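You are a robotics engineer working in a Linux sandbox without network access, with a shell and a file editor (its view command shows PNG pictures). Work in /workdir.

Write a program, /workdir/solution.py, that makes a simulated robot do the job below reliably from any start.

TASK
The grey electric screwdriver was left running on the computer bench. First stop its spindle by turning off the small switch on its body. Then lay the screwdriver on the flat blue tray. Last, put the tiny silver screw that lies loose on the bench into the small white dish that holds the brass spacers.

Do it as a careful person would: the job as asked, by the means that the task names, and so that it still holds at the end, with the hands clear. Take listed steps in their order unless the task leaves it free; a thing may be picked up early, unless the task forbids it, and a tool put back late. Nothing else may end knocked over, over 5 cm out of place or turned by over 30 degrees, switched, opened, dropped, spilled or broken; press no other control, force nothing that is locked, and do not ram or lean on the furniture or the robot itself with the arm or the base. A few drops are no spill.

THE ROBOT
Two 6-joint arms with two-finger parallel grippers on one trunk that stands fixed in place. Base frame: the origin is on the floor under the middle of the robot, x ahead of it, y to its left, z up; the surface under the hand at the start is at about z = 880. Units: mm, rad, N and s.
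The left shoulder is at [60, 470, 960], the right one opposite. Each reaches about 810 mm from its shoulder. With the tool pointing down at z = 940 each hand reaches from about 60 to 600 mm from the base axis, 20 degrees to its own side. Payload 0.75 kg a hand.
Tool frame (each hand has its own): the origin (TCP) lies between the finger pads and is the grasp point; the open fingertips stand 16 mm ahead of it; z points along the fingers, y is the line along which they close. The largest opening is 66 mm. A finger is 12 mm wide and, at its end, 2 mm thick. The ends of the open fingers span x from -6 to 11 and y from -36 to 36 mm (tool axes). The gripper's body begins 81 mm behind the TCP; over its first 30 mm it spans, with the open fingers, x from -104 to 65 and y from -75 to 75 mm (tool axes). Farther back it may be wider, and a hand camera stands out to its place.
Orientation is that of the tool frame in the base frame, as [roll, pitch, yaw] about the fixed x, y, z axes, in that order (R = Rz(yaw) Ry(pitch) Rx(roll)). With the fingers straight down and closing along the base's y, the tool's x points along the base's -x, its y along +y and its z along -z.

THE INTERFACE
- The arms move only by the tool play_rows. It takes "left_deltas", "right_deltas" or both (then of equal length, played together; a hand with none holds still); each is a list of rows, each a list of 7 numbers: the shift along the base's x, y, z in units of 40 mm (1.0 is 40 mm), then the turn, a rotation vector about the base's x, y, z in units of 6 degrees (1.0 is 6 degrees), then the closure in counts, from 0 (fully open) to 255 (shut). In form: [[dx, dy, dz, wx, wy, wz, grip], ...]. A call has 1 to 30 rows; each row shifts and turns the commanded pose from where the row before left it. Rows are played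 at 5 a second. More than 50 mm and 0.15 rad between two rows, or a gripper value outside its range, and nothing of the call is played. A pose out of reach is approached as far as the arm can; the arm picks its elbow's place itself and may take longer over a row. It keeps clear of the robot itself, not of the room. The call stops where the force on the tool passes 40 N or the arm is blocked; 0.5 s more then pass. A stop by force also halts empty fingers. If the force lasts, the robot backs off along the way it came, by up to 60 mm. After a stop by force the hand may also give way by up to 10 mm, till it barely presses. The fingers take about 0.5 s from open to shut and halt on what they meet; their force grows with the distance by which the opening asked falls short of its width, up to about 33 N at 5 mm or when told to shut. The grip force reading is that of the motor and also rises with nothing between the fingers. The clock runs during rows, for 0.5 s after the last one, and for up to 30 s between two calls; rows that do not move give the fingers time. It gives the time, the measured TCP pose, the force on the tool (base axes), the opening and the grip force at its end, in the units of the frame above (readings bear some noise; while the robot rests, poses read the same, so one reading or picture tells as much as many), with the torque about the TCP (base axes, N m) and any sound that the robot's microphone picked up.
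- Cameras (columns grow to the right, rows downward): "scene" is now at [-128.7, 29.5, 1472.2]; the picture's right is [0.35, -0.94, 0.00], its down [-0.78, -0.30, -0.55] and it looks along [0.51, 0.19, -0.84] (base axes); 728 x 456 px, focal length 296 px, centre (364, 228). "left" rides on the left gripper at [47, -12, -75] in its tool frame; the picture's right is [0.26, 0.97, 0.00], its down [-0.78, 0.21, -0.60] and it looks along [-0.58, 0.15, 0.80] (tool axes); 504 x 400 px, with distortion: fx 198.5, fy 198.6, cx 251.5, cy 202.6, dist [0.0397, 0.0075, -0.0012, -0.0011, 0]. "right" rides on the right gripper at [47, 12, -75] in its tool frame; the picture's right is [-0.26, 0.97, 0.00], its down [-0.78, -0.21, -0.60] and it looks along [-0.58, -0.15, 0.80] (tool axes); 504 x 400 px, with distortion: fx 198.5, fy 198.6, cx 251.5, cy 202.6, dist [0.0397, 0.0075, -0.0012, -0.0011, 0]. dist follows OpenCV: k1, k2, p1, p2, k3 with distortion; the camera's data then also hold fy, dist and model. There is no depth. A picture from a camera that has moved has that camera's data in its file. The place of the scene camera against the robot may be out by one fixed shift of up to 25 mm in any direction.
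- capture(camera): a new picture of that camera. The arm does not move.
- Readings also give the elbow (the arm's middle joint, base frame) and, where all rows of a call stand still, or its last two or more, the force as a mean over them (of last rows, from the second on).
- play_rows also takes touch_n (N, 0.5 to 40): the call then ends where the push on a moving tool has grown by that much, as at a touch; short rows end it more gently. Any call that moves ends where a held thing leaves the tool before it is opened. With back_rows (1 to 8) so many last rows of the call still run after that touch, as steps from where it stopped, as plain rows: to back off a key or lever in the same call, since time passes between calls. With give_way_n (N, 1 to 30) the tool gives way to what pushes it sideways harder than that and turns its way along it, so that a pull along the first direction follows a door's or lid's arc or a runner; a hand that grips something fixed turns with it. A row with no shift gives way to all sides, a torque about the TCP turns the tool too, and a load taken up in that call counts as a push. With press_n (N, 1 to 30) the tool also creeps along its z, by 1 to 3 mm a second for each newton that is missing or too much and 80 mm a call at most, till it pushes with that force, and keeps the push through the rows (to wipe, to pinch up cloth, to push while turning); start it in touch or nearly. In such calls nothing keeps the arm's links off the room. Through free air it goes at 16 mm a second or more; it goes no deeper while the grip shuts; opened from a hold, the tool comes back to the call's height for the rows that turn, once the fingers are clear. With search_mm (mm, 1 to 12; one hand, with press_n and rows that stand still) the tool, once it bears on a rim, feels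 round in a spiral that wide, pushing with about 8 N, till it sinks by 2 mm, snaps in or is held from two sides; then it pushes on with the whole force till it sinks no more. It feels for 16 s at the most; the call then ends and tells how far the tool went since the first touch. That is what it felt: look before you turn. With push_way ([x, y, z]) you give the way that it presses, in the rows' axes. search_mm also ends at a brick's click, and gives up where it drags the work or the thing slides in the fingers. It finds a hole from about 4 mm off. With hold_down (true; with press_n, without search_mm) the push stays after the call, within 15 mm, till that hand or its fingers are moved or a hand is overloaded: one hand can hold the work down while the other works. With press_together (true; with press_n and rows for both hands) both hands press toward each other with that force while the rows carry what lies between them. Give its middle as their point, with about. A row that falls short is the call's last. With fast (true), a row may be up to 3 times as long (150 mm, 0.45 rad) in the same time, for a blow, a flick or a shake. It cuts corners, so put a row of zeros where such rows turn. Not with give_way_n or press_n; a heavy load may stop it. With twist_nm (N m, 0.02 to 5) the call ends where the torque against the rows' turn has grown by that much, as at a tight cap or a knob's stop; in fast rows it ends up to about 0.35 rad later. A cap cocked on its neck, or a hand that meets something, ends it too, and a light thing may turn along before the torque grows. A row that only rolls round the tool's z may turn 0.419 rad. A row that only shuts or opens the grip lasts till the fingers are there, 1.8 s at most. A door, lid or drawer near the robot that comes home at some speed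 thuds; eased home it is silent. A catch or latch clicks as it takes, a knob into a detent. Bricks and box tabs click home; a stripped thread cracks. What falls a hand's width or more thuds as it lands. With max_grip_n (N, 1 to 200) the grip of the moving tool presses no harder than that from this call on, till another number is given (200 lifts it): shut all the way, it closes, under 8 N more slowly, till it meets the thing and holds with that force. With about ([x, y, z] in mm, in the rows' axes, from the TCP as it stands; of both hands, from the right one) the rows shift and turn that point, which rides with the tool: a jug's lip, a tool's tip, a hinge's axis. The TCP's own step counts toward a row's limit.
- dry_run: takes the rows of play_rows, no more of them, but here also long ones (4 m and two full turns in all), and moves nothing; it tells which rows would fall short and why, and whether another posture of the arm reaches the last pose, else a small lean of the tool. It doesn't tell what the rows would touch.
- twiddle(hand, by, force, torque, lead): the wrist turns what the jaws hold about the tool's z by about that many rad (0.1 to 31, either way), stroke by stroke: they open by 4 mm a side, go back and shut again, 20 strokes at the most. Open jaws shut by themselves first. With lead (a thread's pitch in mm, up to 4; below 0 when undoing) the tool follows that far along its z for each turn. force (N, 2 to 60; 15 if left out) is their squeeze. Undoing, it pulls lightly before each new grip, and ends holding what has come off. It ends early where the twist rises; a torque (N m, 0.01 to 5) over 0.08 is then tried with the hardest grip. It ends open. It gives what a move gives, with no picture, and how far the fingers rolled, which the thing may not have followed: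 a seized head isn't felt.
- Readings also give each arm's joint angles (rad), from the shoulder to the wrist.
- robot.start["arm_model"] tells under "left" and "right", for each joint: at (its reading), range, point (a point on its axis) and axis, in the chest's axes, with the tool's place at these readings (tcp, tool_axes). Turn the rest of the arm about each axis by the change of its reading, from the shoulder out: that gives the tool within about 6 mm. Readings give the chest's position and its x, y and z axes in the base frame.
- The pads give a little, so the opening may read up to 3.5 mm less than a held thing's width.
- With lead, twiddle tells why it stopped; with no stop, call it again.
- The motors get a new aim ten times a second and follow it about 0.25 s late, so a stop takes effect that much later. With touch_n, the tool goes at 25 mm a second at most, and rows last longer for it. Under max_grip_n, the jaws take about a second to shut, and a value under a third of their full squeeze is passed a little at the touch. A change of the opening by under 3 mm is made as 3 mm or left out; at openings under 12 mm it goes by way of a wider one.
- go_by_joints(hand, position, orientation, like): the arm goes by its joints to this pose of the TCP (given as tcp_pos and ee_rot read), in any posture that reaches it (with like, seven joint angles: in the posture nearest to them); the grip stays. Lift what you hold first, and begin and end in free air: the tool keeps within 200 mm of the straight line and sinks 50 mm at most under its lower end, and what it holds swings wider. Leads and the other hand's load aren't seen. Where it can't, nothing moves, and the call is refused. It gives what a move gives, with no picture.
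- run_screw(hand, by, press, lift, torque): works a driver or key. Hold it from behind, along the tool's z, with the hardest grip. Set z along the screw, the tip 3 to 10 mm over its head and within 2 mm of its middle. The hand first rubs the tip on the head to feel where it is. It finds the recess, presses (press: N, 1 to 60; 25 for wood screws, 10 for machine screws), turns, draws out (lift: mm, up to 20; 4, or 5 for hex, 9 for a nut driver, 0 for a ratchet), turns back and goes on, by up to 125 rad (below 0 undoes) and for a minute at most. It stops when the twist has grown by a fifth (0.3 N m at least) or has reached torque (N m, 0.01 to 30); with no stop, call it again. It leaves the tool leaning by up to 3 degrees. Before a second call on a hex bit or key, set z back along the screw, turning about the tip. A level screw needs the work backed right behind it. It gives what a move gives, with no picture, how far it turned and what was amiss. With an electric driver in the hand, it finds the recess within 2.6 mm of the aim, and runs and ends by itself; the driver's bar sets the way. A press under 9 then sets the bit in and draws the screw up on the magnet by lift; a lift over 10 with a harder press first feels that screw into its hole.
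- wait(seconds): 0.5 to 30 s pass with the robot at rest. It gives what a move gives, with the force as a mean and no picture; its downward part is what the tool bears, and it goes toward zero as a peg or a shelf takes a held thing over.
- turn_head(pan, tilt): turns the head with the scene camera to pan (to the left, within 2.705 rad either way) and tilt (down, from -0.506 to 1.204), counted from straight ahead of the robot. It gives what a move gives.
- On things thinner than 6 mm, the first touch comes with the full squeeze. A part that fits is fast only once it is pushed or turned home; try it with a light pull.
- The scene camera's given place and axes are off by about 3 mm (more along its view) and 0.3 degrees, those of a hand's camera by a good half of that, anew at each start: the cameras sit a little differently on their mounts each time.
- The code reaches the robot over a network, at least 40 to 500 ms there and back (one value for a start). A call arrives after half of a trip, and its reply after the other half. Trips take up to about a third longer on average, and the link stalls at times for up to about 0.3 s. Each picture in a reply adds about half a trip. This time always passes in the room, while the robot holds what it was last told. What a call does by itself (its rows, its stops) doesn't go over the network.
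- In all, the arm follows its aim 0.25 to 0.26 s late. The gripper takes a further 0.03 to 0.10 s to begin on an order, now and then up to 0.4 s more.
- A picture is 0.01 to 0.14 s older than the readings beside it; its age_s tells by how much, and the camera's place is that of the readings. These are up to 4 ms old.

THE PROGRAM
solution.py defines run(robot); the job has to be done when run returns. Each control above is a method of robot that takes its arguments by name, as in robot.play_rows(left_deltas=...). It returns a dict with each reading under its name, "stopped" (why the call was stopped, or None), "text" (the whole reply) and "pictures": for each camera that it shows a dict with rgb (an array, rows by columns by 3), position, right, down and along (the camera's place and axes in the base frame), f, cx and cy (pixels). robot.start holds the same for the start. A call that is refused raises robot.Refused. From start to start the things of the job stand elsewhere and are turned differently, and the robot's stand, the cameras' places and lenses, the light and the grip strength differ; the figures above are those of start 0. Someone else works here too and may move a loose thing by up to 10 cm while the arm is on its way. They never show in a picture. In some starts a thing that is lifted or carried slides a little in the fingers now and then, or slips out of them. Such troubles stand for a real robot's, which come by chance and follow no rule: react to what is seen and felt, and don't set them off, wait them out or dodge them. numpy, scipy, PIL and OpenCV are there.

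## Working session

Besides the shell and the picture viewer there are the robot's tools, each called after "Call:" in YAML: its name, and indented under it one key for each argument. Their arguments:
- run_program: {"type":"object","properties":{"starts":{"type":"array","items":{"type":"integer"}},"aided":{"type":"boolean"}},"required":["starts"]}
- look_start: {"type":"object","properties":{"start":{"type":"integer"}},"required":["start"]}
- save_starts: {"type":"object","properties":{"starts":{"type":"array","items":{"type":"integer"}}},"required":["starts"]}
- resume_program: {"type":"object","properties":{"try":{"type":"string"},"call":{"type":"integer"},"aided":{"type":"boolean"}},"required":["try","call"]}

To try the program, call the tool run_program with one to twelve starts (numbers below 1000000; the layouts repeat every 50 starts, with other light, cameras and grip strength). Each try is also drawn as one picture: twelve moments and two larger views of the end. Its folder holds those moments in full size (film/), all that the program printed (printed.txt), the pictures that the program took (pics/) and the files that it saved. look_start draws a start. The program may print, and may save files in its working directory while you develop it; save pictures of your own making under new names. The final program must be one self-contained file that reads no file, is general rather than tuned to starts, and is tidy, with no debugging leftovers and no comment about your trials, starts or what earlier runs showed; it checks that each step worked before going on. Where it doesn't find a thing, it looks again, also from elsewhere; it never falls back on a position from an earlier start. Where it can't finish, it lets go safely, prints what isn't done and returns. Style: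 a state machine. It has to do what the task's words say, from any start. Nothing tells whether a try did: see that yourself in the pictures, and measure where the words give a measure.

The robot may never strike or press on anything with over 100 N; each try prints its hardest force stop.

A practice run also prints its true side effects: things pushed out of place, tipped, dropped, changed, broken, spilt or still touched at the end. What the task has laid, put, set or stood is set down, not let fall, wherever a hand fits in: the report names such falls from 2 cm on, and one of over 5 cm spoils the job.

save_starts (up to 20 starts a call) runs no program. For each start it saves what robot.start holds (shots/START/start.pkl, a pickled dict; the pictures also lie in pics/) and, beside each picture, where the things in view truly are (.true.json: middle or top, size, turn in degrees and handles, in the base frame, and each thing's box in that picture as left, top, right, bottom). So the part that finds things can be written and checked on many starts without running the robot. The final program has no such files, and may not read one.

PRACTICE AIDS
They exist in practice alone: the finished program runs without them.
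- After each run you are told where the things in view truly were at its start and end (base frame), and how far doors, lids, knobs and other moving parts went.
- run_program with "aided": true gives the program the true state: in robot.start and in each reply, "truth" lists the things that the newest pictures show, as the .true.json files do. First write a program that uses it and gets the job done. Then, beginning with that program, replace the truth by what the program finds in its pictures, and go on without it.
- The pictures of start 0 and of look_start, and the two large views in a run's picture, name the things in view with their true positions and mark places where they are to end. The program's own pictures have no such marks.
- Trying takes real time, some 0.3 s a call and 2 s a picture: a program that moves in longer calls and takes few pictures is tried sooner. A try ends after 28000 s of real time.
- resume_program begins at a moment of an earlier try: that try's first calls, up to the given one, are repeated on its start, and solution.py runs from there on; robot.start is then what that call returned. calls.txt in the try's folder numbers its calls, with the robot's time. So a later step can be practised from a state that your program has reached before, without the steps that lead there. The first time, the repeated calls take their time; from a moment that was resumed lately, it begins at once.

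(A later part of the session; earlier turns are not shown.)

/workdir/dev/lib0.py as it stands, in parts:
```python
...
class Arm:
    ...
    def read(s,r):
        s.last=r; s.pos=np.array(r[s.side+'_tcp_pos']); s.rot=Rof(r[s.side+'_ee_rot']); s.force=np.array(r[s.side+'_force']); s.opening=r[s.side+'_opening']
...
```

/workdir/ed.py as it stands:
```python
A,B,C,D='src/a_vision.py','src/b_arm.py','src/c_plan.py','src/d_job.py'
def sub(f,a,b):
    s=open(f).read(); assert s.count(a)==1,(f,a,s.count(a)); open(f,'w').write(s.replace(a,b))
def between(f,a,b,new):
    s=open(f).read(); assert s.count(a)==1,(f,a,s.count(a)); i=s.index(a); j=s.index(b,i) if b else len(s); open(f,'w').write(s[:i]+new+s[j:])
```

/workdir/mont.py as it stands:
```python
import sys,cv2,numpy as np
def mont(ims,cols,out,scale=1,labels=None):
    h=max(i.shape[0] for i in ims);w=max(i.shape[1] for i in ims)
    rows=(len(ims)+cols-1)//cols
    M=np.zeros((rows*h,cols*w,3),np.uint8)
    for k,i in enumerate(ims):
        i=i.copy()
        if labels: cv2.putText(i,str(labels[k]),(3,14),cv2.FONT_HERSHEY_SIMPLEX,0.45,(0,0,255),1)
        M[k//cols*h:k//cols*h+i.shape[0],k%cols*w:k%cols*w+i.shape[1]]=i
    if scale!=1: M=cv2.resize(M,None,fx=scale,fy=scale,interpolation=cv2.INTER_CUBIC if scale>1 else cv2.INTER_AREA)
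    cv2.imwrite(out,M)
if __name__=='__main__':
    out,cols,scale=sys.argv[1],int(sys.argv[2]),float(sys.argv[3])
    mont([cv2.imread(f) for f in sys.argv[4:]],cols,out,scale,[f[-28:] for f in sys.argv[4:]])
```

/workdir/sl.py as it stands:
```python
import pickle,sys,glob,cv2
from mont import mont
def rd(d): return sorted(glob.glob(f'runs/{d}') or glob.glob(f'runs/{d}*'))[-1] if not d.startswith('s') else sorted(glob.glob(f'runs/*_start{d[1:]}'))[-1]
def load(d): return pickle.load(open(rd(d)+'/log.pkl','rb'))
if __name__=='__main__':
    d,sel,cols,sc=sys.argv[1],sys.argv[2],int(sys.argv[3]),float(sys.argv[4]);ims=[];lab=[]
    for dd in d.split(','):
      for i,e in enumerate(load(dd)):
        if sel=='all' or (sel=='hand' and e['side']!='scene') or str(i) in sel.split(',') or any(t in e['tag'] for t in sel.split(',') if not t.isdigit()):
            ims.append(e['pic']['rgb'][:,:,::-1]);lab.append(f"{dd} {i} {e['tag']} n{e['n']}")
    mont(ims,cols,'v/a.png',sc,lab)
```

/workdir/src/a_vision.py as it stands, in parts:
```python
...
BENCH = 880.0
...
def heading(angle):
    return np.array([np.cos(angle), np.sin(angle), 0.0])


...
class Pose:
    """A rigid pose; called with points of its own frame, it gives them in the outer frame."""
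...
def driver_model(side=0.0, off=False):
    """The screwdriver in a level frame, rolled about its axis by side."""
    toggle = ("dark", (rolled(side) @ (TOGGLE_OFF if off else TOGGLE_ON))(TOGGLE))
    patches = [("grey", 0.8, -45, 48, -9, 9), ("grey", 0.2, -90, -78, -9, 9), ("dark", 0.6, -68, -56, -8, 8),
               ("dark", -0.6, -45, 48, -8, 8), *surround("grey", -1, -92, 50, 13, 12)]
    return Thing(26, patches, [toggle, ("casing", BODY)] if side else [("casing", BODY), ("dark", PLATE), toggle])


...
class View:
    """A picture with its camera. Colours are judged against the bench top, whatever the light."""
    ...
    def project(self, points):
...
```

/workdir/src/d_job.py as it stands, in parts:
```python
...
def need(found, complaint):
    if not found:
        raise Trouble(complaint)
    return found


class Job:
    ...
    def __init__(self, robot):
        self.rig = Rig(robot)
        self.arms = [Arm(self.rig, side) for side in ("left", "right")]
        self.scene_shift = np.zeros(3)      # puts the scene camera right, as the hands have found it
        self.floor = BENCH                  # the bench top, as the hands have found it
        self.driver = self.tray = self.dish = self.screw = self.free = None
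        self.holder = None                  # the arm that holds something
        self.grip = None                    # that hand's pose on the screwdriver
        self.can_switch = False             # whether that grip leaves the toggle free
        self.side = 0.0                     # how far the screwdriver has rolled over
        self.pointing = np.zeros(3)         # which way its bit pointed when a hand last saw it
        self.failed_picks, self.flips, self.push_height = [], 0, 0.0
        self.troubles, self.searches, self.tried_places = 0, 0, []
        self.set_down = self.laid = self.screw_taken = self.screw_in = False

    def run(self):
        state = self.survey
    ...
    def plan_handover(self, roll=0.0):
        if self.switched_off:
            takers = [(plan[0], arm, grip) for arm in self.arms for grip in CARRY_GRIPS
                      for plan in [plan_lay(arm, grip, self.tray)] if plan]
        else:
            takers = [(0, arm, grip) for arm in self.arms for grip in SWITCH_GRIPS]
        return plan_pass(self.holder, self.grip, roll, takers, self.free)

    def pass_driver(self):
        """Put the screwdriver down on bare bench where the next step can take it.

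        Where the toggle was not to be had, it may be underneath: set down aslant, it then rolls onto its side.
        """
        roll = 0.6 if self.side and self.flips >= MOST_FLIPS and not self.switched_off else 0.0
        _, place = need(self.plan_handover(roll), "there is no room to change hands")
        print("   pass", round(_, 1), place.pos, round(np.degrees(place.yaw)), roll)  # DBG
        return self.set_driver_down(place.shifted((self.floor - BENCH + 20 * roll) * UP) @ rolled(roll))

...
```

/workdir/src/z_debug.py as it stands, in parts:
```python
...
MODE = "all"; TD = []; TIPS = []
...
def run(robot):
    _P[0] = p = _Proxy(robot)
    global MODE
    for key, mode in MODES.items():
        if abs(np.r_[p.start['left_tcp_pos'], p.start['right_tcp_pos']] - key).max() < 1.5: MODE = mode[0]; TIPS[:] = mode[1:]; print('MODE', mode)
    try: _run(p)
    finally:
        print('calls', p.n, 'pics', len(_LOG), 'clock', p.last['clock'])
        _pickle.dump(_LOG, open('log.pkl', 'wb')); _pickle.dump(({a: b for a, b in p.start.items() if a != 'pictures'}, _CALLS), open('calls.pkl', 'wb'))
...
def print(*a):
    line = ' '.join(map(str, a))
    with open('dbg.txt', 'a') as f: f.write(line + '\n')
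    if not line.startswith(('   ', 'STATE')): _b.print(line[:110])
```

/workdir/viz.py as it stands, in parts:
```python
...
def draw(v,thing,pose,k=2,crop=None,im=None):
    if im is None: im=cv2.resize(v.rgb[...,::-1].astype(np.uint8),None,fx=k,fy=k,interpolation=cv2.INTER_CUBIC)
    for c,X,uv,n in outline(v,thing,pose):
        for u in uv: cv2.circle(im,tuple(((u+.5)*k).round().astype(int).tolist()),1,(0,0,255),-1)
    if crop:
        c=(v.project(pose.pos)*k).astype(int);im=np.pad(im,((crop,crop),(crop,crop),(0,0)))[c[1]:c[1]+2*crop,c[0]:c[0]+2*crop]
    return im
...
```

Call:
run_program:
  starts: [0,2]

```text
start 0: the program ran to its end; ended at 317 s after 297 calls; force stops 0; side effects: none; picture: runs/026_start0/film.png
truly, at the start (base frame, mm): electric screwdriver middle [394.0, 202.0, 893.0], turned -91.0 degrees; repair tray middle [390.0, -27.0, 887.0], turned 8.0 degrees; hex screw middle [237.0, 354.0, 884.0], turned 92.0 degrees; parts dish middle [320.0, 200.0, 887.0], turned 80.0 degrees; brass board spacer middle [331.0, 229.0, 887.0], turned 156.0 degrees; patch cable middle [330.0, 480.0, 883.0]; brass board spacer middle [307.0, 213.0, 887.0], turned 133.0 degrees; laptop service hatch middle [390.0, -342.0, 912.0], turned to -0.0 degrees (shut 0.0, open 110.0); laptop base middle [398.0, -380.0, 895.0], turned -90.0 degrees; brass board spacer middle [332.0, 191.0, 887.0], turned 110.0 degrees; brass board spacer middle [309.0, 173.0, 887.0], turned 87.0 degrees; network plug middle [477.0, 420.0, 886.0], turned -90.0 degrees; cable lug middle [550.0, 370.0, 887.0], turned 90.0 degrees; network plug middle [477.0, 540.0, 886.0], turned -90.0 degrees; crimping press lever middle [621.0, 230.0, 1087.0], turned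 to -0.0 degrees (shut 0.0, open 50.0); audio lead middle [318.0, -764.0, 883.0]
truly, at the end (base frame, mm): electric screwdriver switch middle [436.0, 12.0, 916.0], turned to -28.0 degrees (shut -28.0, open 28.0); electric screwdriver middle [374.0, 2.0, 897.0], turned -174.0 degrees; repair tray middle [389.0, -21.0, 887.0], turned 8.0 degrees; hex screw middle [303.0, 187.0, 888.0], turned 45.0 degrees; parts dish middle [314.0, 198.0, 887.0], turned 80.0 degrees; laptop service hatch middle [390.0, -342.0, 912.0], turned to -0.0 degrees (shut 0.0, open 110.0); patch cable middle [330.0, 480.0, 883.0]; laptop base middle [398.0, -380.0, 895.0], turned -90.0 degrees; network plug middle [477.0, 420.0, 886.0], turned -90.0 degrees; brass board spacer middle [326.0, 227.0, 887.0], turned 155.0 degrees; brass board spacer middle [298.0, 211.0, 887.0], turned 133.0 degrees; network plug middle [477.0, 540.0, 886.0], turned -90.0 degrees; brass board spacer middle [326.0, 190.0, 887.0], turned 110.0 degrees; brass board spacer middle [303.0, 171.0, 887.0], turned 87.0 degrees; cable lug middle [550.0, 370.0, 887.0], turned 90.0 degrees; crimping press lever middle [621.0, 230.0, 1087.0], turned to -0.0 degrees (shut 0.0, open 50.0)
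truly, parts that move: laptop service hatch turns from 0 (shut) to 110 (open) degrees: -0 at the start, -0 to -0 on the way, -0 at the end; crimping press lever turns from 0 (shut) to 50 (open) degrees: -0 at the start, -0 to -0 on the way, -0 at the end; cable tester power switch turns from -28 (shut) to 28 (open) degrees: -28 at the start, -28 to -28 on the way, -28 at the end; electric screwdriver switch turns from -28 (shut) to 28 (open) degrees: 28 at the start, -28 to 28 on the way, -28 at the end
MODE ('tip0', 0.98, 0.98)
Trouble: the screwdriver has moved
Trouble: tipped on purpose
Trouble: tipped on purpose
Done: the screwdriver is off and on the tray, the screw is in the dish.
calls 297 pics 44 clock 317.0

start 2: the program ran to its end; ended at 336 s after 320 calls; force stops 0; side effects: none; picture: runs/026_start2/film.png
truly, at the start (base frame, mm): electric screwdriver switch middle [432.0, 101.0, 912.0], turned to 28.0 degrees (shut -28.0, open 28.0); electric screwdriver middle [439.0, 163.0, 893.0], turned 86.0 degrees; repair tray middle [314.0, -121.0, 887.0], turned 7.0 degrees; hex screw middle [279.0, 326.0, 884.0], turned -70.0 degrees; parts dish middle [287.0, 96.0, 887.0], turned -39.0 degrees; patch cable middle [330.0, 430.0, 883.0]; laptop service hatch middle [390.0, -392.0, 912.0], turned to -0.0 degrees (shut 0.0, open 110.0); laptop base middle [398.0, -430.0, 895.0], turned -90.0 degrees; network plug middle [477.0, 370.0, 886.0], turned -90.0 degrees; brass board spacer middle [305.0, 101.0, 887.0], turned 14.0 degrees; cable lug middle [550.0, 320.0, 887.0], turned 90.0 degrees; network plug middle [477.0, 490.0, 886.0], turned -90.0 degrees; crimping press lever middle [621.0, 180.0, 1087.0], turned to -0.0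 degrees (shut 0.0, open 50.0); brass board spacer middle [307.0, 71.0, 887.0], turned 37.0 degrees; cable tester power switch middle [634.0, 387.0, 923.0], turned to -28.0 degrees (shut -28.0, open 28.0); crimping press middle [618.0, 180.0, 945.0], turned -90.0 degrees
truly, at the end (base frame, mm): electric screwdriver switch middle [346.0, -96.0, 916.0], turned to -28.0 degrees (shut -28.0, open 28.0); electric screwdriver middle [283.0, -90.0, 897.0], turned 172.0 degrees; repair tray middle [314.0, -112.0, 887.0], turned 8.0 degrees; hex screw middle [288.0, 113.0, 888.0], turned -143.0 degrees; parts dish middle [289.0, 97.0, 887.0], turned -40.0 degrees; laptop service hatch middle [390.0, -392.0, 912.0], turned to -0.0 degrees (shut 0.0, open 110.0); laptop base middle [398.0, -430.0, 895.0], turned -90.0 degrees; patch cable middle [330.0, 430.0, 883.0]; network plug middle [477.0, 370.0, 886.0], turned -90.0 degrees; network plug middle [477.0, 490.0, 886.0], turned -90.0 degrees; hard disk middle [300.0, 730.0, 965.0], turned -90.0 degrees; hard disk middle [375.0, 730.0, 965.0], turned -90.0 degrees; cable lug middle [550.0, 320.0, 887.0], turned 90.0 degrees; brass board spacer middle [270.0, 120.0, 887.0], turned -33.0 degrees; disk rack middle [338.0, 730.0, 911.0], turned -90.0 degrees; brass board spacer middle [306.0, 102.0, 887.0], turned 13.0 degrees
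truly, parts that move: electric screwdriver switch turns from -28 (shut) to 28 (open) degrees: 28 at the start, -28 to 28 on the way, -28 at the end; laptop service hatch turns from 0 (shut) to 110 (open) degrees: -0 at the start, -0 to -0 on the way, -0 at the end; crimping press lever turns from 0 (shut) to 50 (open) degrees: -0 at the start, -0 to -0 on the way, -0 at the end; cable tester power switch turns from -28 (shut) to 28 (open) degrees: -28 at the start, -28 to -28 on the way, -28 at the end
MODE ('tip0', 0.98, 0.98, 0.4)
Trouble: tipped on purpose
Trouble: tipped on purpose
Trouble: tipped on purpose
Done: the screwdriver is off and on the tray, the screw is in the dish.
calls 320 pics 46 clock 335.7
```

```bash
cd /workdir && for s in 0 2; do echo == $s; grep -v "unmoved\|see \|there\|STATE recover\|STATE survey\|STATE take_d\|STATE go_on" runs/026_start$s/dbg.txt | cut -c1-170 | sed '/seek_screw/q'; done
```

```text
== 0
MODE ('tip0', 0.98, 0.98)
   pick left 0.0 (-0.0, array([ 0.3, -0. ])) 0.0
   identify 0.0 1.00+1.00 0.87+0.00 0.90+0.17 0.79+0.28 0.88+0.08 0.87+0.00 1.00+1.00 0.87+0.00 0.89+0.16 0.78+0.14 0.88+0.08 0.87+0.00
   fit None None 0.0
Trouble: the screwdriver has moved
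   pick left 0.7 (-0.0, array([ 0.1, -0. ])) 0.0
   identify 0.0 1.00+1.00 0.87+0.00 0.91+0.46 0.79+0.18 0.89+0.51 0.87+0.00 1.00+1.00 0.87+0.00 0.91+0.44 0.79+0.18 0.89+0.51 0.87+0.00
   fit [-0.6  3.   2. ] 3 0.98
   fit [-0.1  1.1  1.2] 2 0.97
   grip 25.3 [-18.3  -0.7  13.4] [  7.2 -15.3   0. ] 878
   held [-0.7 -0.6  1.5] [ 0.1 -1.3  0. ] 0.85 lean 0.56
   down 1.0/2 -0.9/2 -1.4/4 -1.6/5 -1.6/8 [ 1.7 -1.  -1.9] 0.7
Trouble: tipped on purpose
   pick left 0.0 (-0.0, array([ 0.3, -0. ])) 0.0
   identify 0.0 0.98+1.00 0.86+0.00 0.89+0.34 0.78+0.41 0.88+0.07 0.86+0.00 0.98+1.00 0.86+0.00 0.89+0.34 0.78+0.41 0.88+0.07 0.86+0.00
   fit [-0.5  2.3  1.4] 3 0.95
   fit [-0.5  0.8  1.1] 3 0.94
   grip 25.3 [-19.8  -0.    7.4] [  6.4 -13.5   0. ] 876
   held [-0.5 -0.4  2.1] [-0.  -0.   0.1] 0.86 lean 0.38
   down 6.5/2 5.2/2 5.1/6 5.3/7 6.0/12 [ 2.2 -1.9  6. ] 2.0
Trouble: tipped on purpose
   pick left 0.0 (-0.0, array([ 0.3, -0. ])) 0.0
   identify 0.0 0.99+1.00 0.85+0.00 0.88+0.38 0.78+0.39 0.88+0.11 0.85+0.00 0.99+1.00 0.85+0.00 0.88+0.38 0.78+0.37 0.88+0.11 0.85+0.00
   fit [-1.2  2.2  1.3] 3 0.98
   fit [-0.2  1.1  1.2] 3 0.94
   grip 25.3 [-20.5   0.2   7.7] [  5.7 -13.5   0. ] 876
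   held [-0.1 -0.1  2.1] [ 0.1  0.  -0. ] 0.88 lean 0.41
STATE show_switch 163.8
   show 0.5 [420. 180. 933.] 60
   held [-0.9  0.9  1. ] [0.1 0.9 0.2] 0.96 lean 0.48
STATE flip_switch 183.0
   air 0.87 (array([ 5.9, -5.9, -5.5]), array([ 2.6, -0. ,  0.8]))
   air 0.9 (array([0. , 1.9, 0.3]), array([ 0. , -0.2,  0.7]))
   air 0.88 (array([-0.4, -0.3,  0.6]), array([ 0.1, -0. ,  0. ]))
   heard click call 184
   sweep -1,0/1 1,1/3 4,2/3 7,2/2 7,1/1 7,1/2 7,-1/4 8,-1/7 17,0/6 25.3
   held [-0.  -0.1 -0.3] [ 0.  -0.   0.2] 0.95 lean -0.46
   held [ 0.   0.3 -0.1] [ 0.  -0.2 -0.1] 0.96 lean -0.47
STATE lay_driver 208.6
   lay 1.6 [373.6   3.3 897. ] -172 9
   held [ 1.4 -0.6  1. ] [-0.1  0.4  0.1] 0.86 lean -0.50
   tray [-4.7 -8.4  1.5] 0.88
   down 4.4/4 4.4/3 4.5/5 4.6/6 4.6/8 [ 0.8 -0.4  4.6] 1.4
STATE seek_screw 254.5
== 2
MODE ('tip0', 0.98, 0.98, 0.4)
   pick left 0.0 (-0.0, array([ 0.3, -0. ])) 0.0
   identify 0.0 0.99+1.00 0.89+0.09 0.87+0.00 0.80+0.07 0.87+0.00 0.90+0.08 0.99+1.00 0.89+0.10 0.87+0.00 0.80+0.07 0.87+0.00 0.90+0.09
   fit [-1.   0.9  0.9] 1 0.92
   fit [0.2 0.1 0.4] 1 0.86
   grip 25.4 [-20.3  -1.    7.9] [14.2  9.7  0. ] 876
   held [ 0.5 -0.3  3.5] [-0.   1.1  0.3] 0.82 lean 0.39
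   down 25.1/13 25.1/15 24.9/17 24.7/25 [ 0.7 -0.1 24.9] 13.1
Trouble: tipped on purpose
   pick left 0.0 (-0.0, array([ 0.3, -0. ])) 0.0
   identify 0.0 0.93+1.00 0.88+0.26 0.85+0.00 0.78+0.15 0.85+0.00 0.87+0.22 0.93+1.00 0.88+0.26 0.84+0.00 0.78+0.15 0.85+0.00 0.87+0.22
   fit [-0.3  0.6  1.2] 1 0.9
   fit [-0.2  0.1  0.7] 1 0.81
   grip 25.4 [-19.9   0.7   5.7] [13.3 10.5  0. ] 877
   held [0.2 1.1 2.3] [-0.   1.   0.2] 0.76 lean 0.45
   down 24.1/14 24.1/12 24.0/14 [ 0.2  0.6 24.2] 8.4
Trouble: tipped on purpose
   pick left 0.0 (-0.0, array([ 0.3, -0. ])) 0.0
   identify 0.0 0.97+1.00 0.87+0.20 0.86+0.00 0.77+0.19 0.86+0.00 0.87+0.11 0.97+1.00 0.87+0.20 0.86+0.00 0.77+0.19 0.86+0.00 0.87+0.11
   fit [-0.2  0.7  1.1] 1 0.96
   fit [ 0.4 -0.1  1.1] 1 0.85
   grip 25.4 [-20.4  -0.5   6. ] [13.2 10.3  0. ] 877
   held [0.9 0.  2. ] [-0.   0.2  0. ] 0.72 lean 0.46
   down -0.0/4 -2.0/3 -3.8/5 -3.8/6 -3.9/11 [-0.4 -0.2 -3.8] 3.3
Trouble: tipped on purpose
   pick left 0.0 (-0.0, array([ 0.3, -0. ])) 0.0
   identify 0.0 0.95+1.00 0.87+0.30 0.85+0.00 0.78+0.15 0.85+0.00 0.87+0.04 0.95+1.00 0.87+0.31 0.85+0.00 0.78+0.15 0.85+0.00 0.87+0.04
   fit [0.1 0.7 1. ] 1 0.91
   fit [0.1 0.  0.3] 1 0.84
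   grip 25.4 [-20.    0.8   6.7] [13.5  9.9  0. ] 876
   held [0.4 1.6 2.4] [ 0.   0.2 -0.2] 0.69 lean 0.52
STATE show_switch 172.8
   show 0.3 [420. 180. 933.] 65
   held [ 0.2 -0.1 -0.4] [0.1 0.5 0. ] 0.91 lean 0.43
STATE flip_switch 182.1
   air 0.85 (array([ -6.2, -22.5,   0.9]), array([1.8, 1.9, 3.2]))
   air 0.86 (array([0.5, 5.8, 2.4]), array([-0.1, -0.7,  1. ]))
   air 0.85 (array([-0. , -1.4, -0.1]), array([-0.5, -0. , -0.5]))
   heard click call 201
   sweep -0,0/4 4,5/4 8,6/6 8,7/8 8,7/4 9,6/6 9,6/4 9,4/5 9,2/6 10,0/9 18,-1/11 25.6
   held [-0.4 -0.5  0.7] [-0.  -1.4  0.5] 0.85 lean -0.39
   held [-0.2  0.1 -0.4] [ 0.  -0.3 -0. ] 0.93 lean -0.41
STATE lay_driver 219.3
   lay 4.1 [289.7 -89.5 897. ] 172 17
   held [0.2 0.9 1.3] [-0.   0.5  0.2] 0.89 lean -0.62
   tray [-2.  -1.9 -3.5] 0.88
   down 4.7/4 4.8/6 4.8/6 4.8/7 4.8/9 [-0.  -0.8  4.9] 0.4
STATE seek_screw 271.5
```

```bash
cd /workdir && grep -n "MODES" src/z_debug.py | head -2 && ls runs | tail -5 && sed -n 218,232p runs/023_start62/calls.txt | cut -c1-170; python3 - <<'E'
import pickle
s,C=pickle.load(open('runs/023_start62/calls.pkl','rb'))
print(list(s)); print([ (c[0],c[1],c[2][:2]) for c in C if 220<c[0]<232])
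E
python3 sl.py 023_start62 31,32,33,36,37,38 3 1.0
```

```text
29:MODES = {(282,353,1130,300,-470,1158):('tip0',0.98,0.98),(317,321,1130,300,-470,1158):('tip0',0.98,0.98,0.4)}
39:    for key, mode in MODES.items():
024_start62
025_start0
025_start2
026_start0
026_start2
218 218.4 s play_rows
219 219.4 s play_rows
220 220.4 s play_rows
221 221.6 s play_rows
222 222.4 s play_rows
223 223.3 s play_rows
224 224.3 s play_rows
225 225.3 s play_rows
226 226.5 s play_rows
227 229.7 s play_rows
228 230.8 s turn_head
229 230.8 s capture
230 233.8 s play_rows
231 238.0 s play_rows
232 239.3 s play_rows
['stopped', 'text', 'clock', 'left_tcp_pos', 'left_ee_rot', 'left_force', 'left_torque', 'left_opening', 'left_gripper_force', 'left_joint angles', 'left_elbow', 'right_tcp_pos', 'right_ee_rot', 'right_force', 'right_torque', 'right_opening', 'right_gripper_force', 'right_joint angles', 'right_elbow', 'chest position', 'chest axes', 'head pan, tilt', 'arm_model']
[(221, 'play_rows', ['move', 'lift']), (222, 'play_rows', ['move', 'lift']), (223, 'play_rows', ['move', 'lift']), (224, 'play_rows', ['set_jaws', 'recover']), (225, 'play_rows', ['set_jaws', 'recover']), (226, 'play_rows', ['move', 'park']), (227, 'play_rows', ['move', 'park']), (228, 'turn_head', ['survey', 'run']), (230, 'play_rows', ['set_jaws', 'take_driver']), (231, 'play_rows', ['move', 'take_driver'])]
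```

View /workdir/v/a.png

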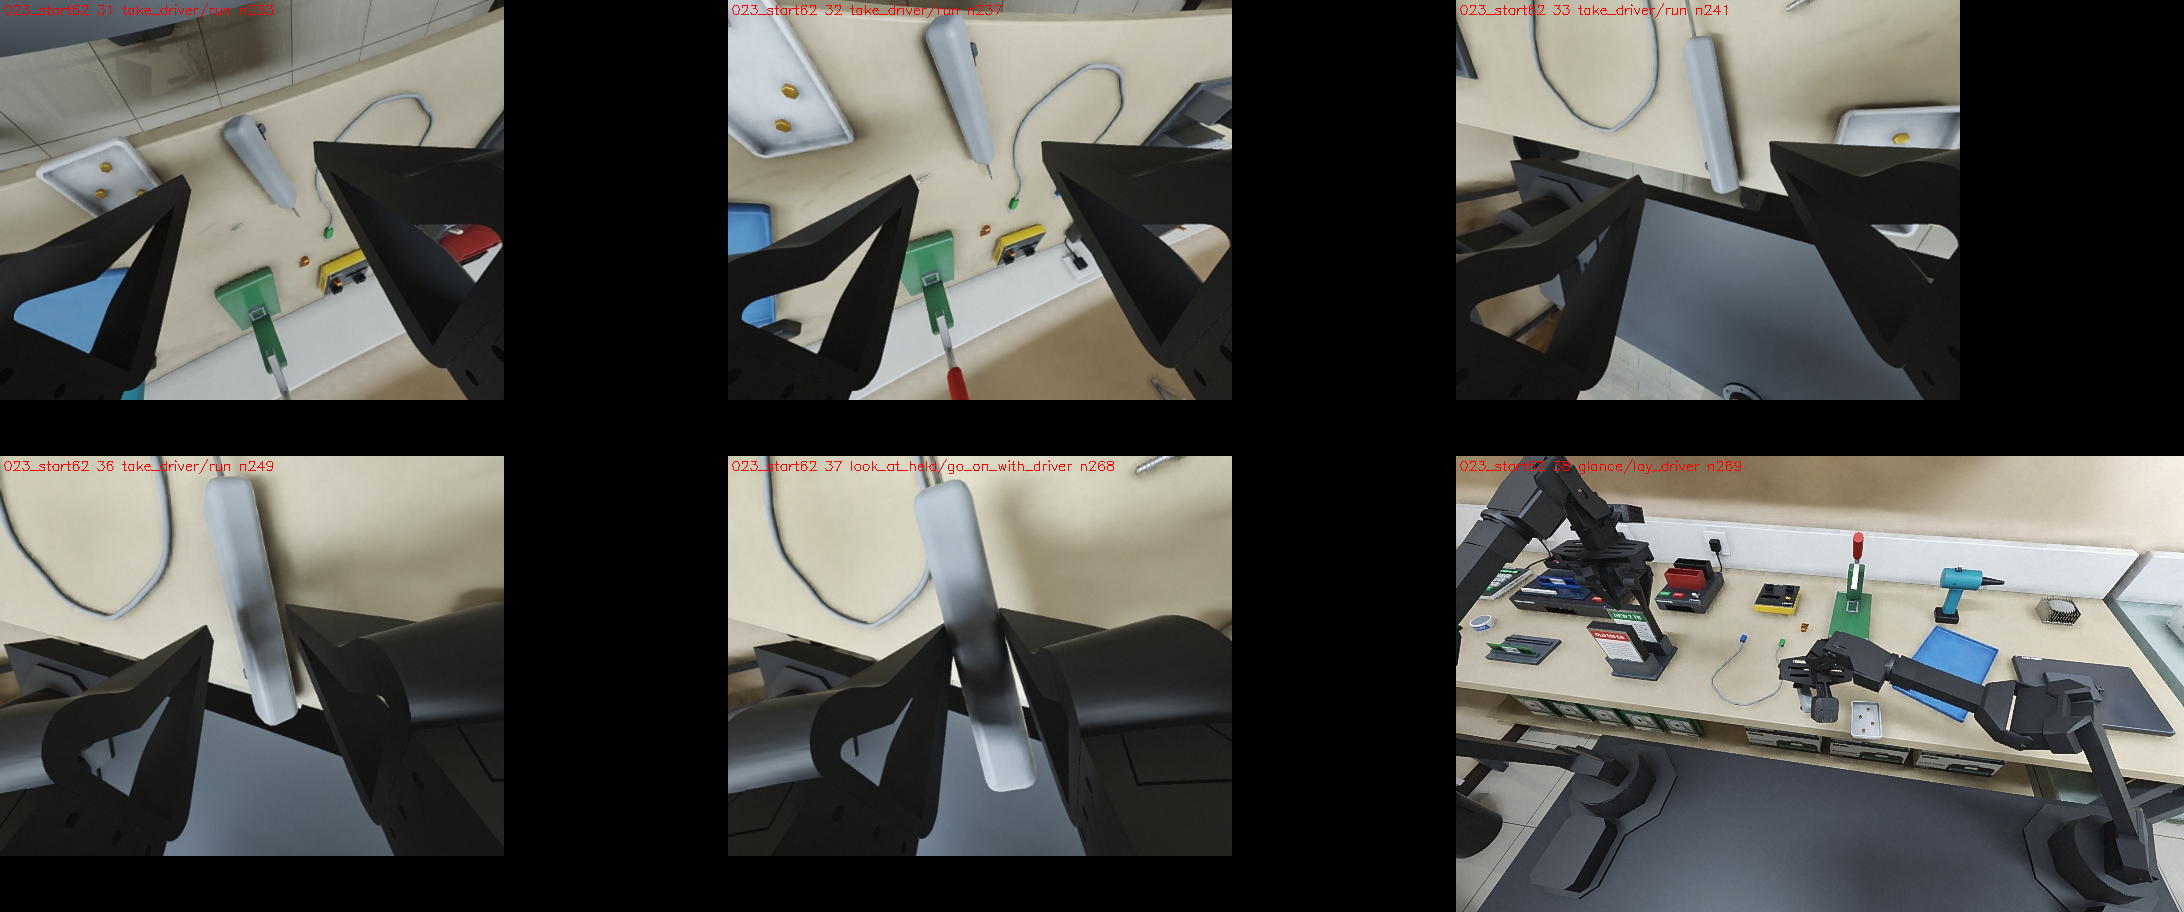

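```bash
cd /workdir && python3 - <<'E'
import pickle,numpy as np,re
from ed import *
s,C=pickle.load(open('runs/023_start62/calls.pkl','rb'))
r=[c for c in C if c[0]==227][0][4]
key=tuple(int(round(x)) for x in list(r['left_tcp_pos'])+list(r['right_tcp_pos'])); print(key)
Z='src/z_debug.py'
t=open(Z).read(); t=re.sub(r"\nMODES = .*\n","\nMODES = {%r: ('back',)}\n"%(key,),t); open(Z,'w').write(t)
sub(Z,"    global MODE\n","""    global MODE
    if 'left' not in (p.start.get('pictures') or {}) or 'right' not in p.start['pictures']:
        p.start = dict(p.start, pictures={c: robot.capture(camera=c)['pictures'][c] for c in ('left', 'right')})
""")
sub(Z,".max() < 1.5",".max() < 4")
sub(D,"""        self.set_down = self.laid = self.screw_taken = self.screw_in = False
""","""        self.set_down = self.laid = self.screw_taken = self.screw_in = False
        if MODE == "back": self.pointing, self.scene_shift = heading(0.1), np.array([-14.7, 0.7, 0])  # DBG
""")
sub(D,"""        _, place = need(self.plan_handover(roll)""","""        roll *= -1 if MODE == "back" else 1  # DBG
        _, place = need(self.plan_handover(roll)""")
sub(D,"(self.floor - BENCH + 20 * roll)","(self.floor - BENCH + 20 * abs(roll))")
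E
sh build.sh
```

```text
(283, 420, 1169, 282, -420, 1168)
```

Call:
resume_program:
  try: "023_start62"
  call: 227

```text
start 62: the program ran to its end; ended at 439 s after 159 calls; force stops 1, the hardest at 40 N; side effects: electric screwdriver was let fall 2 cm into its place; picture: runs/027_start62/film.png
truly, at the start (base frame, mm): electric screwdriver switch middle [503.0, 78.0, 912.0], turned to 28.0 degrees (shut -28.0, open 28.0); electric screwdriver middle [501.0, 16.0, 893.0], turned -88.0 degrees; repair tray middle [488.0, -250.0, 887.0], turned 153.0 degrees; hex screw middle [355.0, 128.0, 884.0], turned -77.0 degrees; parts dish middle [285.0, -38.0, 887.0], turned -175.0 degrees; brass board spacer middle [276.0, -54.0, 887.0], turned -122.0 degrees; brass board spacer middle [254.0, -35.0, 887.0], turned -99.0 degrees; brass board spacer middle [314.0, -42.0, 887.0], turned -168.0 degrees; brass board spacer middle [290.0, -25.0, 887.0], turned -145.0 degrees; patch cable middle [380.0, 280.0, 883.0]; network plug middle [527.0, 220.0, 886.0], turned -90.0 degrees; cable lug middle [600.0, 170.0, 887.0], turned 90.0 degrees; crimping press lever middle [671.0, 30.0, 1087.0], turned to -0.0 degrees (shut 0.0, open 50.0); network plug middle [527.0, 340.0, 886.0], turned -90.0 degrees
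truly, at the end (base frame, mm): electric screwdriver switch middle [274.0, 92.0, 896.0], turned to -28.0 degrees (shut -28.0, open 28.0); electric screwdriver middle [339.0, 101.0, 893.0], turned 25.0 degrees; repair tray middle [488.0, -250.0, 887.0], turned 153.0 degrees; hex screw middle [403.0, 56.0, 884.0], turned -159.0 degrees; parts dish middle [285.0, -38.0, 887.0], turned -175.0 degrees; hard disk middle [350.0, 580.0, 965.0], turned -90.0 degrees; hard disk middle [425.0, 580.0, 965.0], turned -90.0 degrees; patch cable middle [380.0, 281.0, 883.0]; laptop service hatch middle [440.0, -542.0, 912.0], turned to -0.0 degrees (shut 0.0, open 110.0); disk rack middle [388.0, 580.0, 911.0], turned -90.0 degrees; laptop base middle [448.0, -580.0, 895.0], turned -90.0 degrees; network plug middle [527.0, 340.0, 886.0], turned -90.0 degrees; network plug middle [526.0, 221.0, 886.0], turned -91.0 degrees; disk copier erase key middle [638.0, 585.0, 933.0], slid to -0.0 (shut 0.0, open 3.0); brass board spacer middle [276.0, -54.0, 887.0], turned -122.0 degrees
truly, parts that move: electric screwdriver switch turns from -28 (shut) to 28 (open) degrees: 28 at the start, -28 to 28 on the way, -28 at the end; crimping press lever turns from 0 (shut) to 50 (open) degrees: -0 at the start, -0 to -0 on the way, -0 at the end; laptop service hatch turns from 0 (shut) to 110 (open) degrees: -0 at the start, -0 to -0 on the way, -0 at the end; disk copier power switch turns from -28 (shut) to 28 (open) degrees: -28 at the start, -28 to -28 on the way, -28 at the end; disk copier erase key slides from 0 (shut) to 3 (open) mm: -0 at the start, -0 to -0 on the way, -0 at the end; cable tester power switch turns from -28 (shut) to 28 (open) degrees: -28 at the start, -28 to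 -28 on the way, -28 at the end
MODE ('back',)
Trouble: the screwdriver is not where it was
Trouble: the screwdriver is not where it was
Trouble: the fingers missed the screwdriver
Trouble: the screwdriver is not where it was
Trouble: the screwdriver is not where it was
Trouble: the screwdriver is not where it was
Trouble: the screwdriver is not where it was
Trouble: the screwdriver is not where it was
Trouble: the screwdriver is not where it was
Trouble: the screwdriver is not where it was
Trouble: the screwdriver is not where it was
Trouble: the left arm stopped: stopped in row 5 (left hand): the force on the tool passed its limit at 40 N (t
Trouble: the screwdriver is not where it was
Not done: switching the screwdriver off, laying it on the tray, putting the screw into the dish
calls 157 pics 34 clock 438.5
```

```bash
cd /workdir && grep -v "STATE recover\|STATE survey\|STATE take_d\|STATE go_on" runs/027_start62/dbg.txt | cut -c1-190; python3 sl.py 027_start62 hand 5 0.7
```

```text
MODE ('back',)
   pick left 0.0 (-0.0, array([ 0.3, -0. ])) 0.0
Trouble: the screwdriver is not where it was
   pick left 0.7 (-0.0, array([ 0.1, -0. ])) 0.0
Trouble: the screwdriver is not where it was
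   pick left 1.0 (-0.0, array([ 0.3, -0. ])) 0.0
   identify -1.5707963267948966 0.16+0.49 0.14+0.36 0.13+0.25 0.09+0.02 0.12+0.00 0.12+0.13 0.17+0.58 0.12+0.64 0.16+0.39 0.13+0.04 0.18+0.00 0.18+0.00 0.17+0.57 0.15+0.54 0.49+0.53 0.28+0.0
   unmoved False 0.16
   fit [ 1.2 -3.5 -0.7] 1 0.5
   fit [-0.9 -0.2 -6.8] 2 0.46
   grip 0.0 [-20.4   0.8   6.6] [-14.7   0.7   0. ] 905
Trouble: the fingers missed the screwdriver
   pick left 1.3 (-0.0, array([-0., -0.])) 0.0
Trouble: the screwdriver is not where it was
   pick left 1.7 (-0.0, array([ 0.1, -0. ])) 0.0
Trouble: the screwdriver is not where it was
   pick left 2.0 (-0.0, array([ 0.3, -0. ])) 0.0
Trouble: the screwdriver is not where it was
   pick left 2.3 (-0.0, array([-0., -0.])) 0.0
Trouble: the screwdriver is not where it was
   pick left 2.7 (-0.0, array([ 0.1, -0. ])) 0.0
Trouble: the screwdriver is not where it was
   pick left 3.0 (-0.0, array([ 0.3, -0. ])) 0.0
Trouble: the screwdriver is not where it was
   pick left 3.3 (-0.0, array([-0., -0.])) 0.0
Trouble: the screwdriver is not where it was
   pick right 3.5 (-0.0, array([-0., -0.])) 0.3
   identify -1.5707963267948966 0.13+0.31 0.10+0.39 0.10+0.02 0.00+0.08 0.10+0.10 0.08+0.16 0.10+0.42 0.10+0.50 0.00+0.04 0.05+0.26 0.30+1.00 0.25+0.00 0.13+0.54 0.10+0.50 0.07+0.14 0.00+0.0
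   pick left 3.7 (-0.0, array([ 0.1, -0. ])) 0.0
Trouble: the screwdriver is not where it was
   pick right 3.7 (-0.0, array([ 0.1, -0. ])) 0.3
   identify -1.5707963267948966 0.00+0.25 0.00+0.25 0.00+0.46 0.00+0.18 0.00+0.25 0.00+0.22 0.16+0.55 0.00+0.85 0.00+0.19 0.25+0.96 0.00+0.00 0.18+1.00 0.14+0.48 0.07+0.41 0.16+0.88 0.06+0.2
   pick left 4.0 (-0.0, array([ 0.3, -0. ])) 0.0
   identify 0.0 1.00+0.23 1.00+0.16 1.00+0.16 0.72+0.22 0.82+0.00 0.82+0.00 0.61+0.40 1.00+0.21 0.60+0.52 0.51+0.15 0.82+0.00 0.82+0.01
   unmoved False 0.02
   fit [ 0.8  1.3 -2.8] 1 1.0
   fit [ 0.8  0.2 -0.4] 1 1.0
   stopped stopped in row 5 (left hand): the force on the tool passed its limit at 40 N (the readings call 144
Trouble: the left arm stopped: stopped in row 5 (left hand): the force on the tool passed its limit at 40 N (the readings are from after the stop) (hand on the other arm); the commanded pose
   pick left 4.3 (-0.0, array([-0., -0.])) 0.0
Trouble: the screwdriver is not where it was
Not done: switching the screwdriver off, laying it on the tray, putting the screw into the dish
calls 157 pics 34 clock 438.5
```

View /workdir/v/a.png

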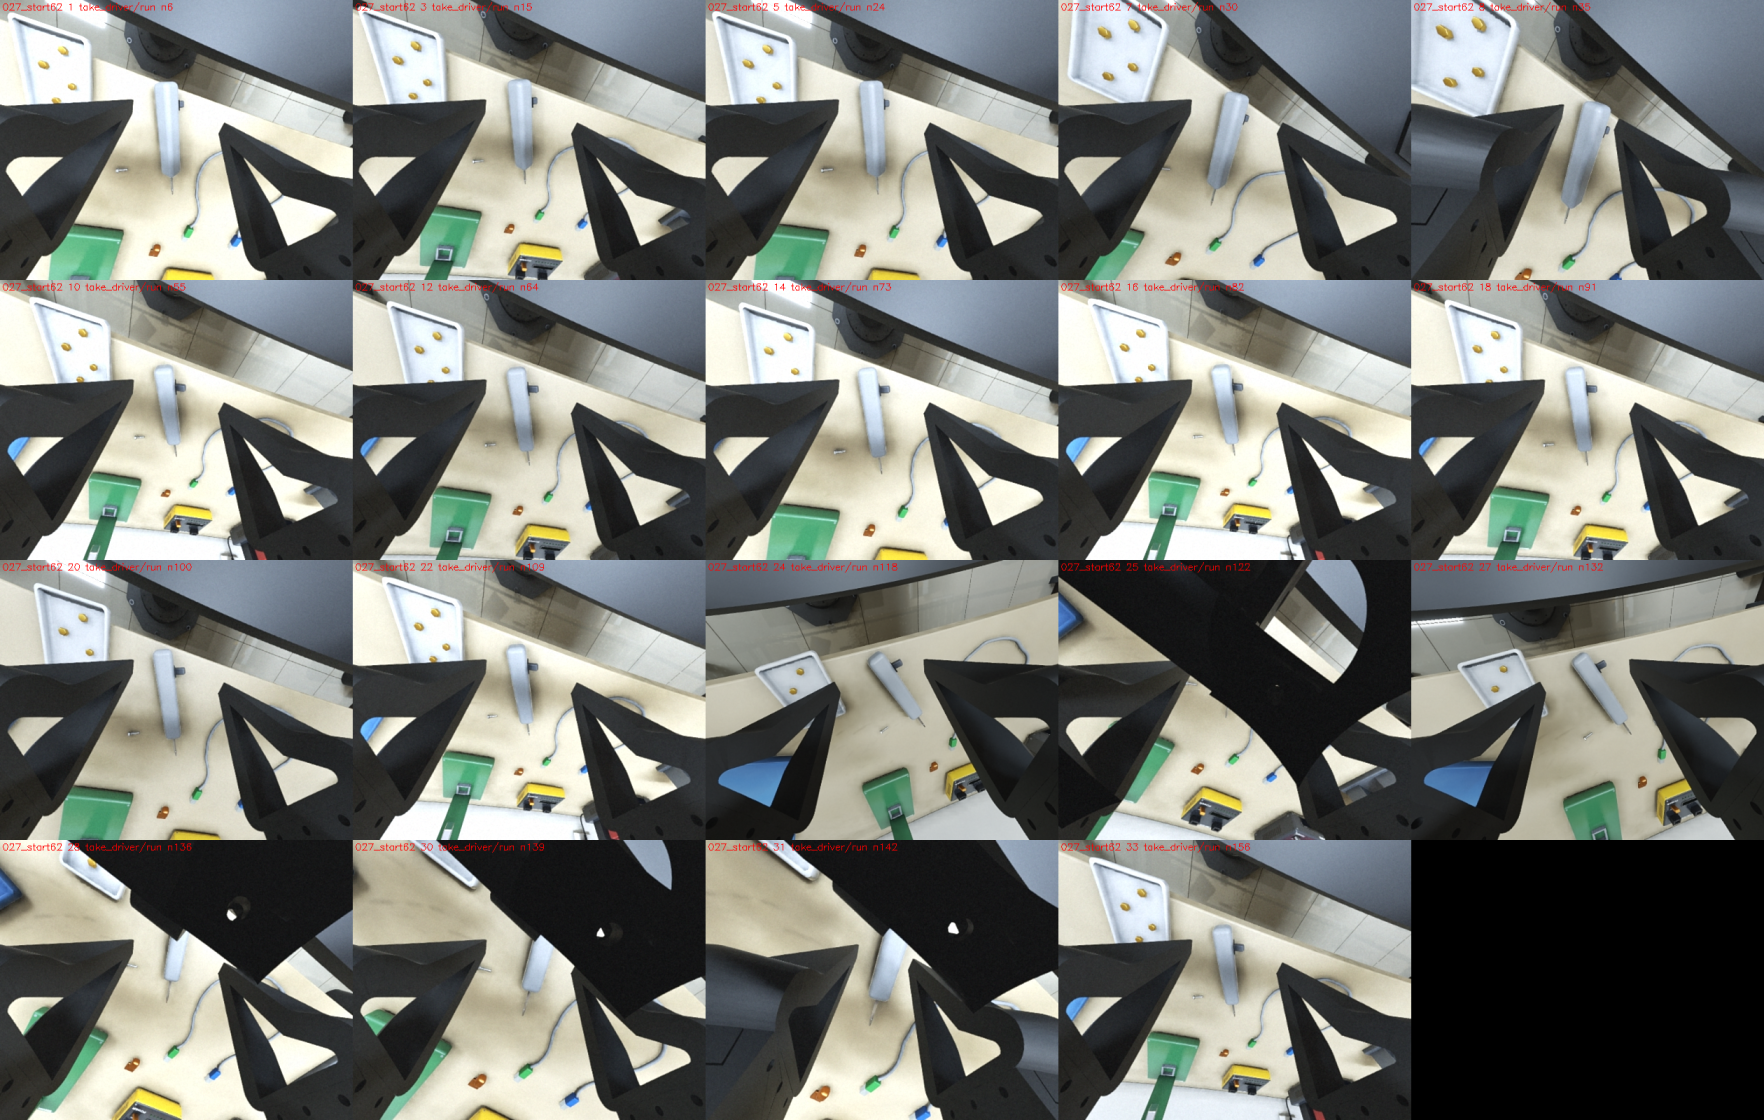

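```bash
cd /workdir && cat > t_b.py <<'E'
from viz import *
import a_vision; a_vision.TD=[]
np.set_printoptions(precision=0,suppress=True,linewidth=200,legacy='1.25')
from sl import load
from mont import mont
L=load('027_start62'); ims=[];lab=[]
for i in (0,9):
    e=L[i]; print([(f['thing'][0],f['guess'][0],round(np.degrees(Pose(*f['guess']).yaw)),f['last'][0],round(np.degrees(Pose(*f['last']).yaw)),f['info']) for f in e['fits']])
    f=e['fits'][2]; v=View(e['pic'],f['cam']-np.array(e['pic']['position']))
    ims.append(cv2.resize(draw(v,driver_model(),Pose(*f['guess']),4,200),(504,400)));lab.append(f'{i} scene guess')
    u=v.project(f['guess'][0]).astype(int)
    ims.append(cv2.resize(cv2.cvtColor((v.colour['grey'][u[1]-50:u[1]+50,u[0]-50:u[0]+50]*255).astype(np.uint8),8),(504,400)));lab.append('grey')
    e=L[i+1]; v=View(e['pic'],e['fits'][0]['cam']-np.array(e['pic']['position'])); print([(f['guess'][0],round(np.degrees(Pose(*f['guess']).yaw)),f['info']) for f in e['fits'][::3]])
    im=draw(v,driver_model(),Pose(*e['fits'][0]['guess']),1)
    if len(e['fits'])>6: im=draw(v,driver_model(),Pose(*e['fits'][6]['guess']),1,im=im)
    ims.append(im);lab.append('hand: expected, search')
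    ims.append(cv2.cvtColor((v.colour['grey']*255).astype(np.uint8),8));lab.append('grey')
mont(ims,4,'v/a.png',.9,lab)
E
python3 t_b.py
```

```text
[(14, array([ 481., -238.,  887.]), 155, array([ 492., -245.,  876.]), 153, 0.99), (14, array([280., -31., 887.]), 5, array([282., -31., 885.]), 5, 1.0), (26, array([268., 104., 893.]), 5, array([264., 103., 891.]), 10, 0.26), (26, array([268., 104., 893.]), 5, array([264., 103., 891.]), 10, 0.26)]
[(array([268., 104., 893.]), 5, 0.16), (array([226., 101., 893.]), -175, 0.09), (array([288.,  95., 893.]), 35, 0.17), (array([253.,  71., 893.]), -145, 0.13)]
[(14, array([ 481., -238.,  887.]), 155, array([ 492., -245.,  876.]), 153, 0.99), (14, array([280., -31., 887.]), 5, array([282., -31., 885.]), 5, 1.0), (26, array([268.,  81., 893.]), 5, array([274.,  84., 895.]), 8, 0.32), (26, array([268.,  81., 893.]), 5, array([274.,  84., 895.]), 8, 0.32)]
[(array([268.,  81., 893.]), 5, 0.13), (array([226.,  78., 893.]), -175, 0.0), (array([259.,  67., 893.]), 5, 0.1), (array([217.,  63., 893.]), -175, 0.05)]
```

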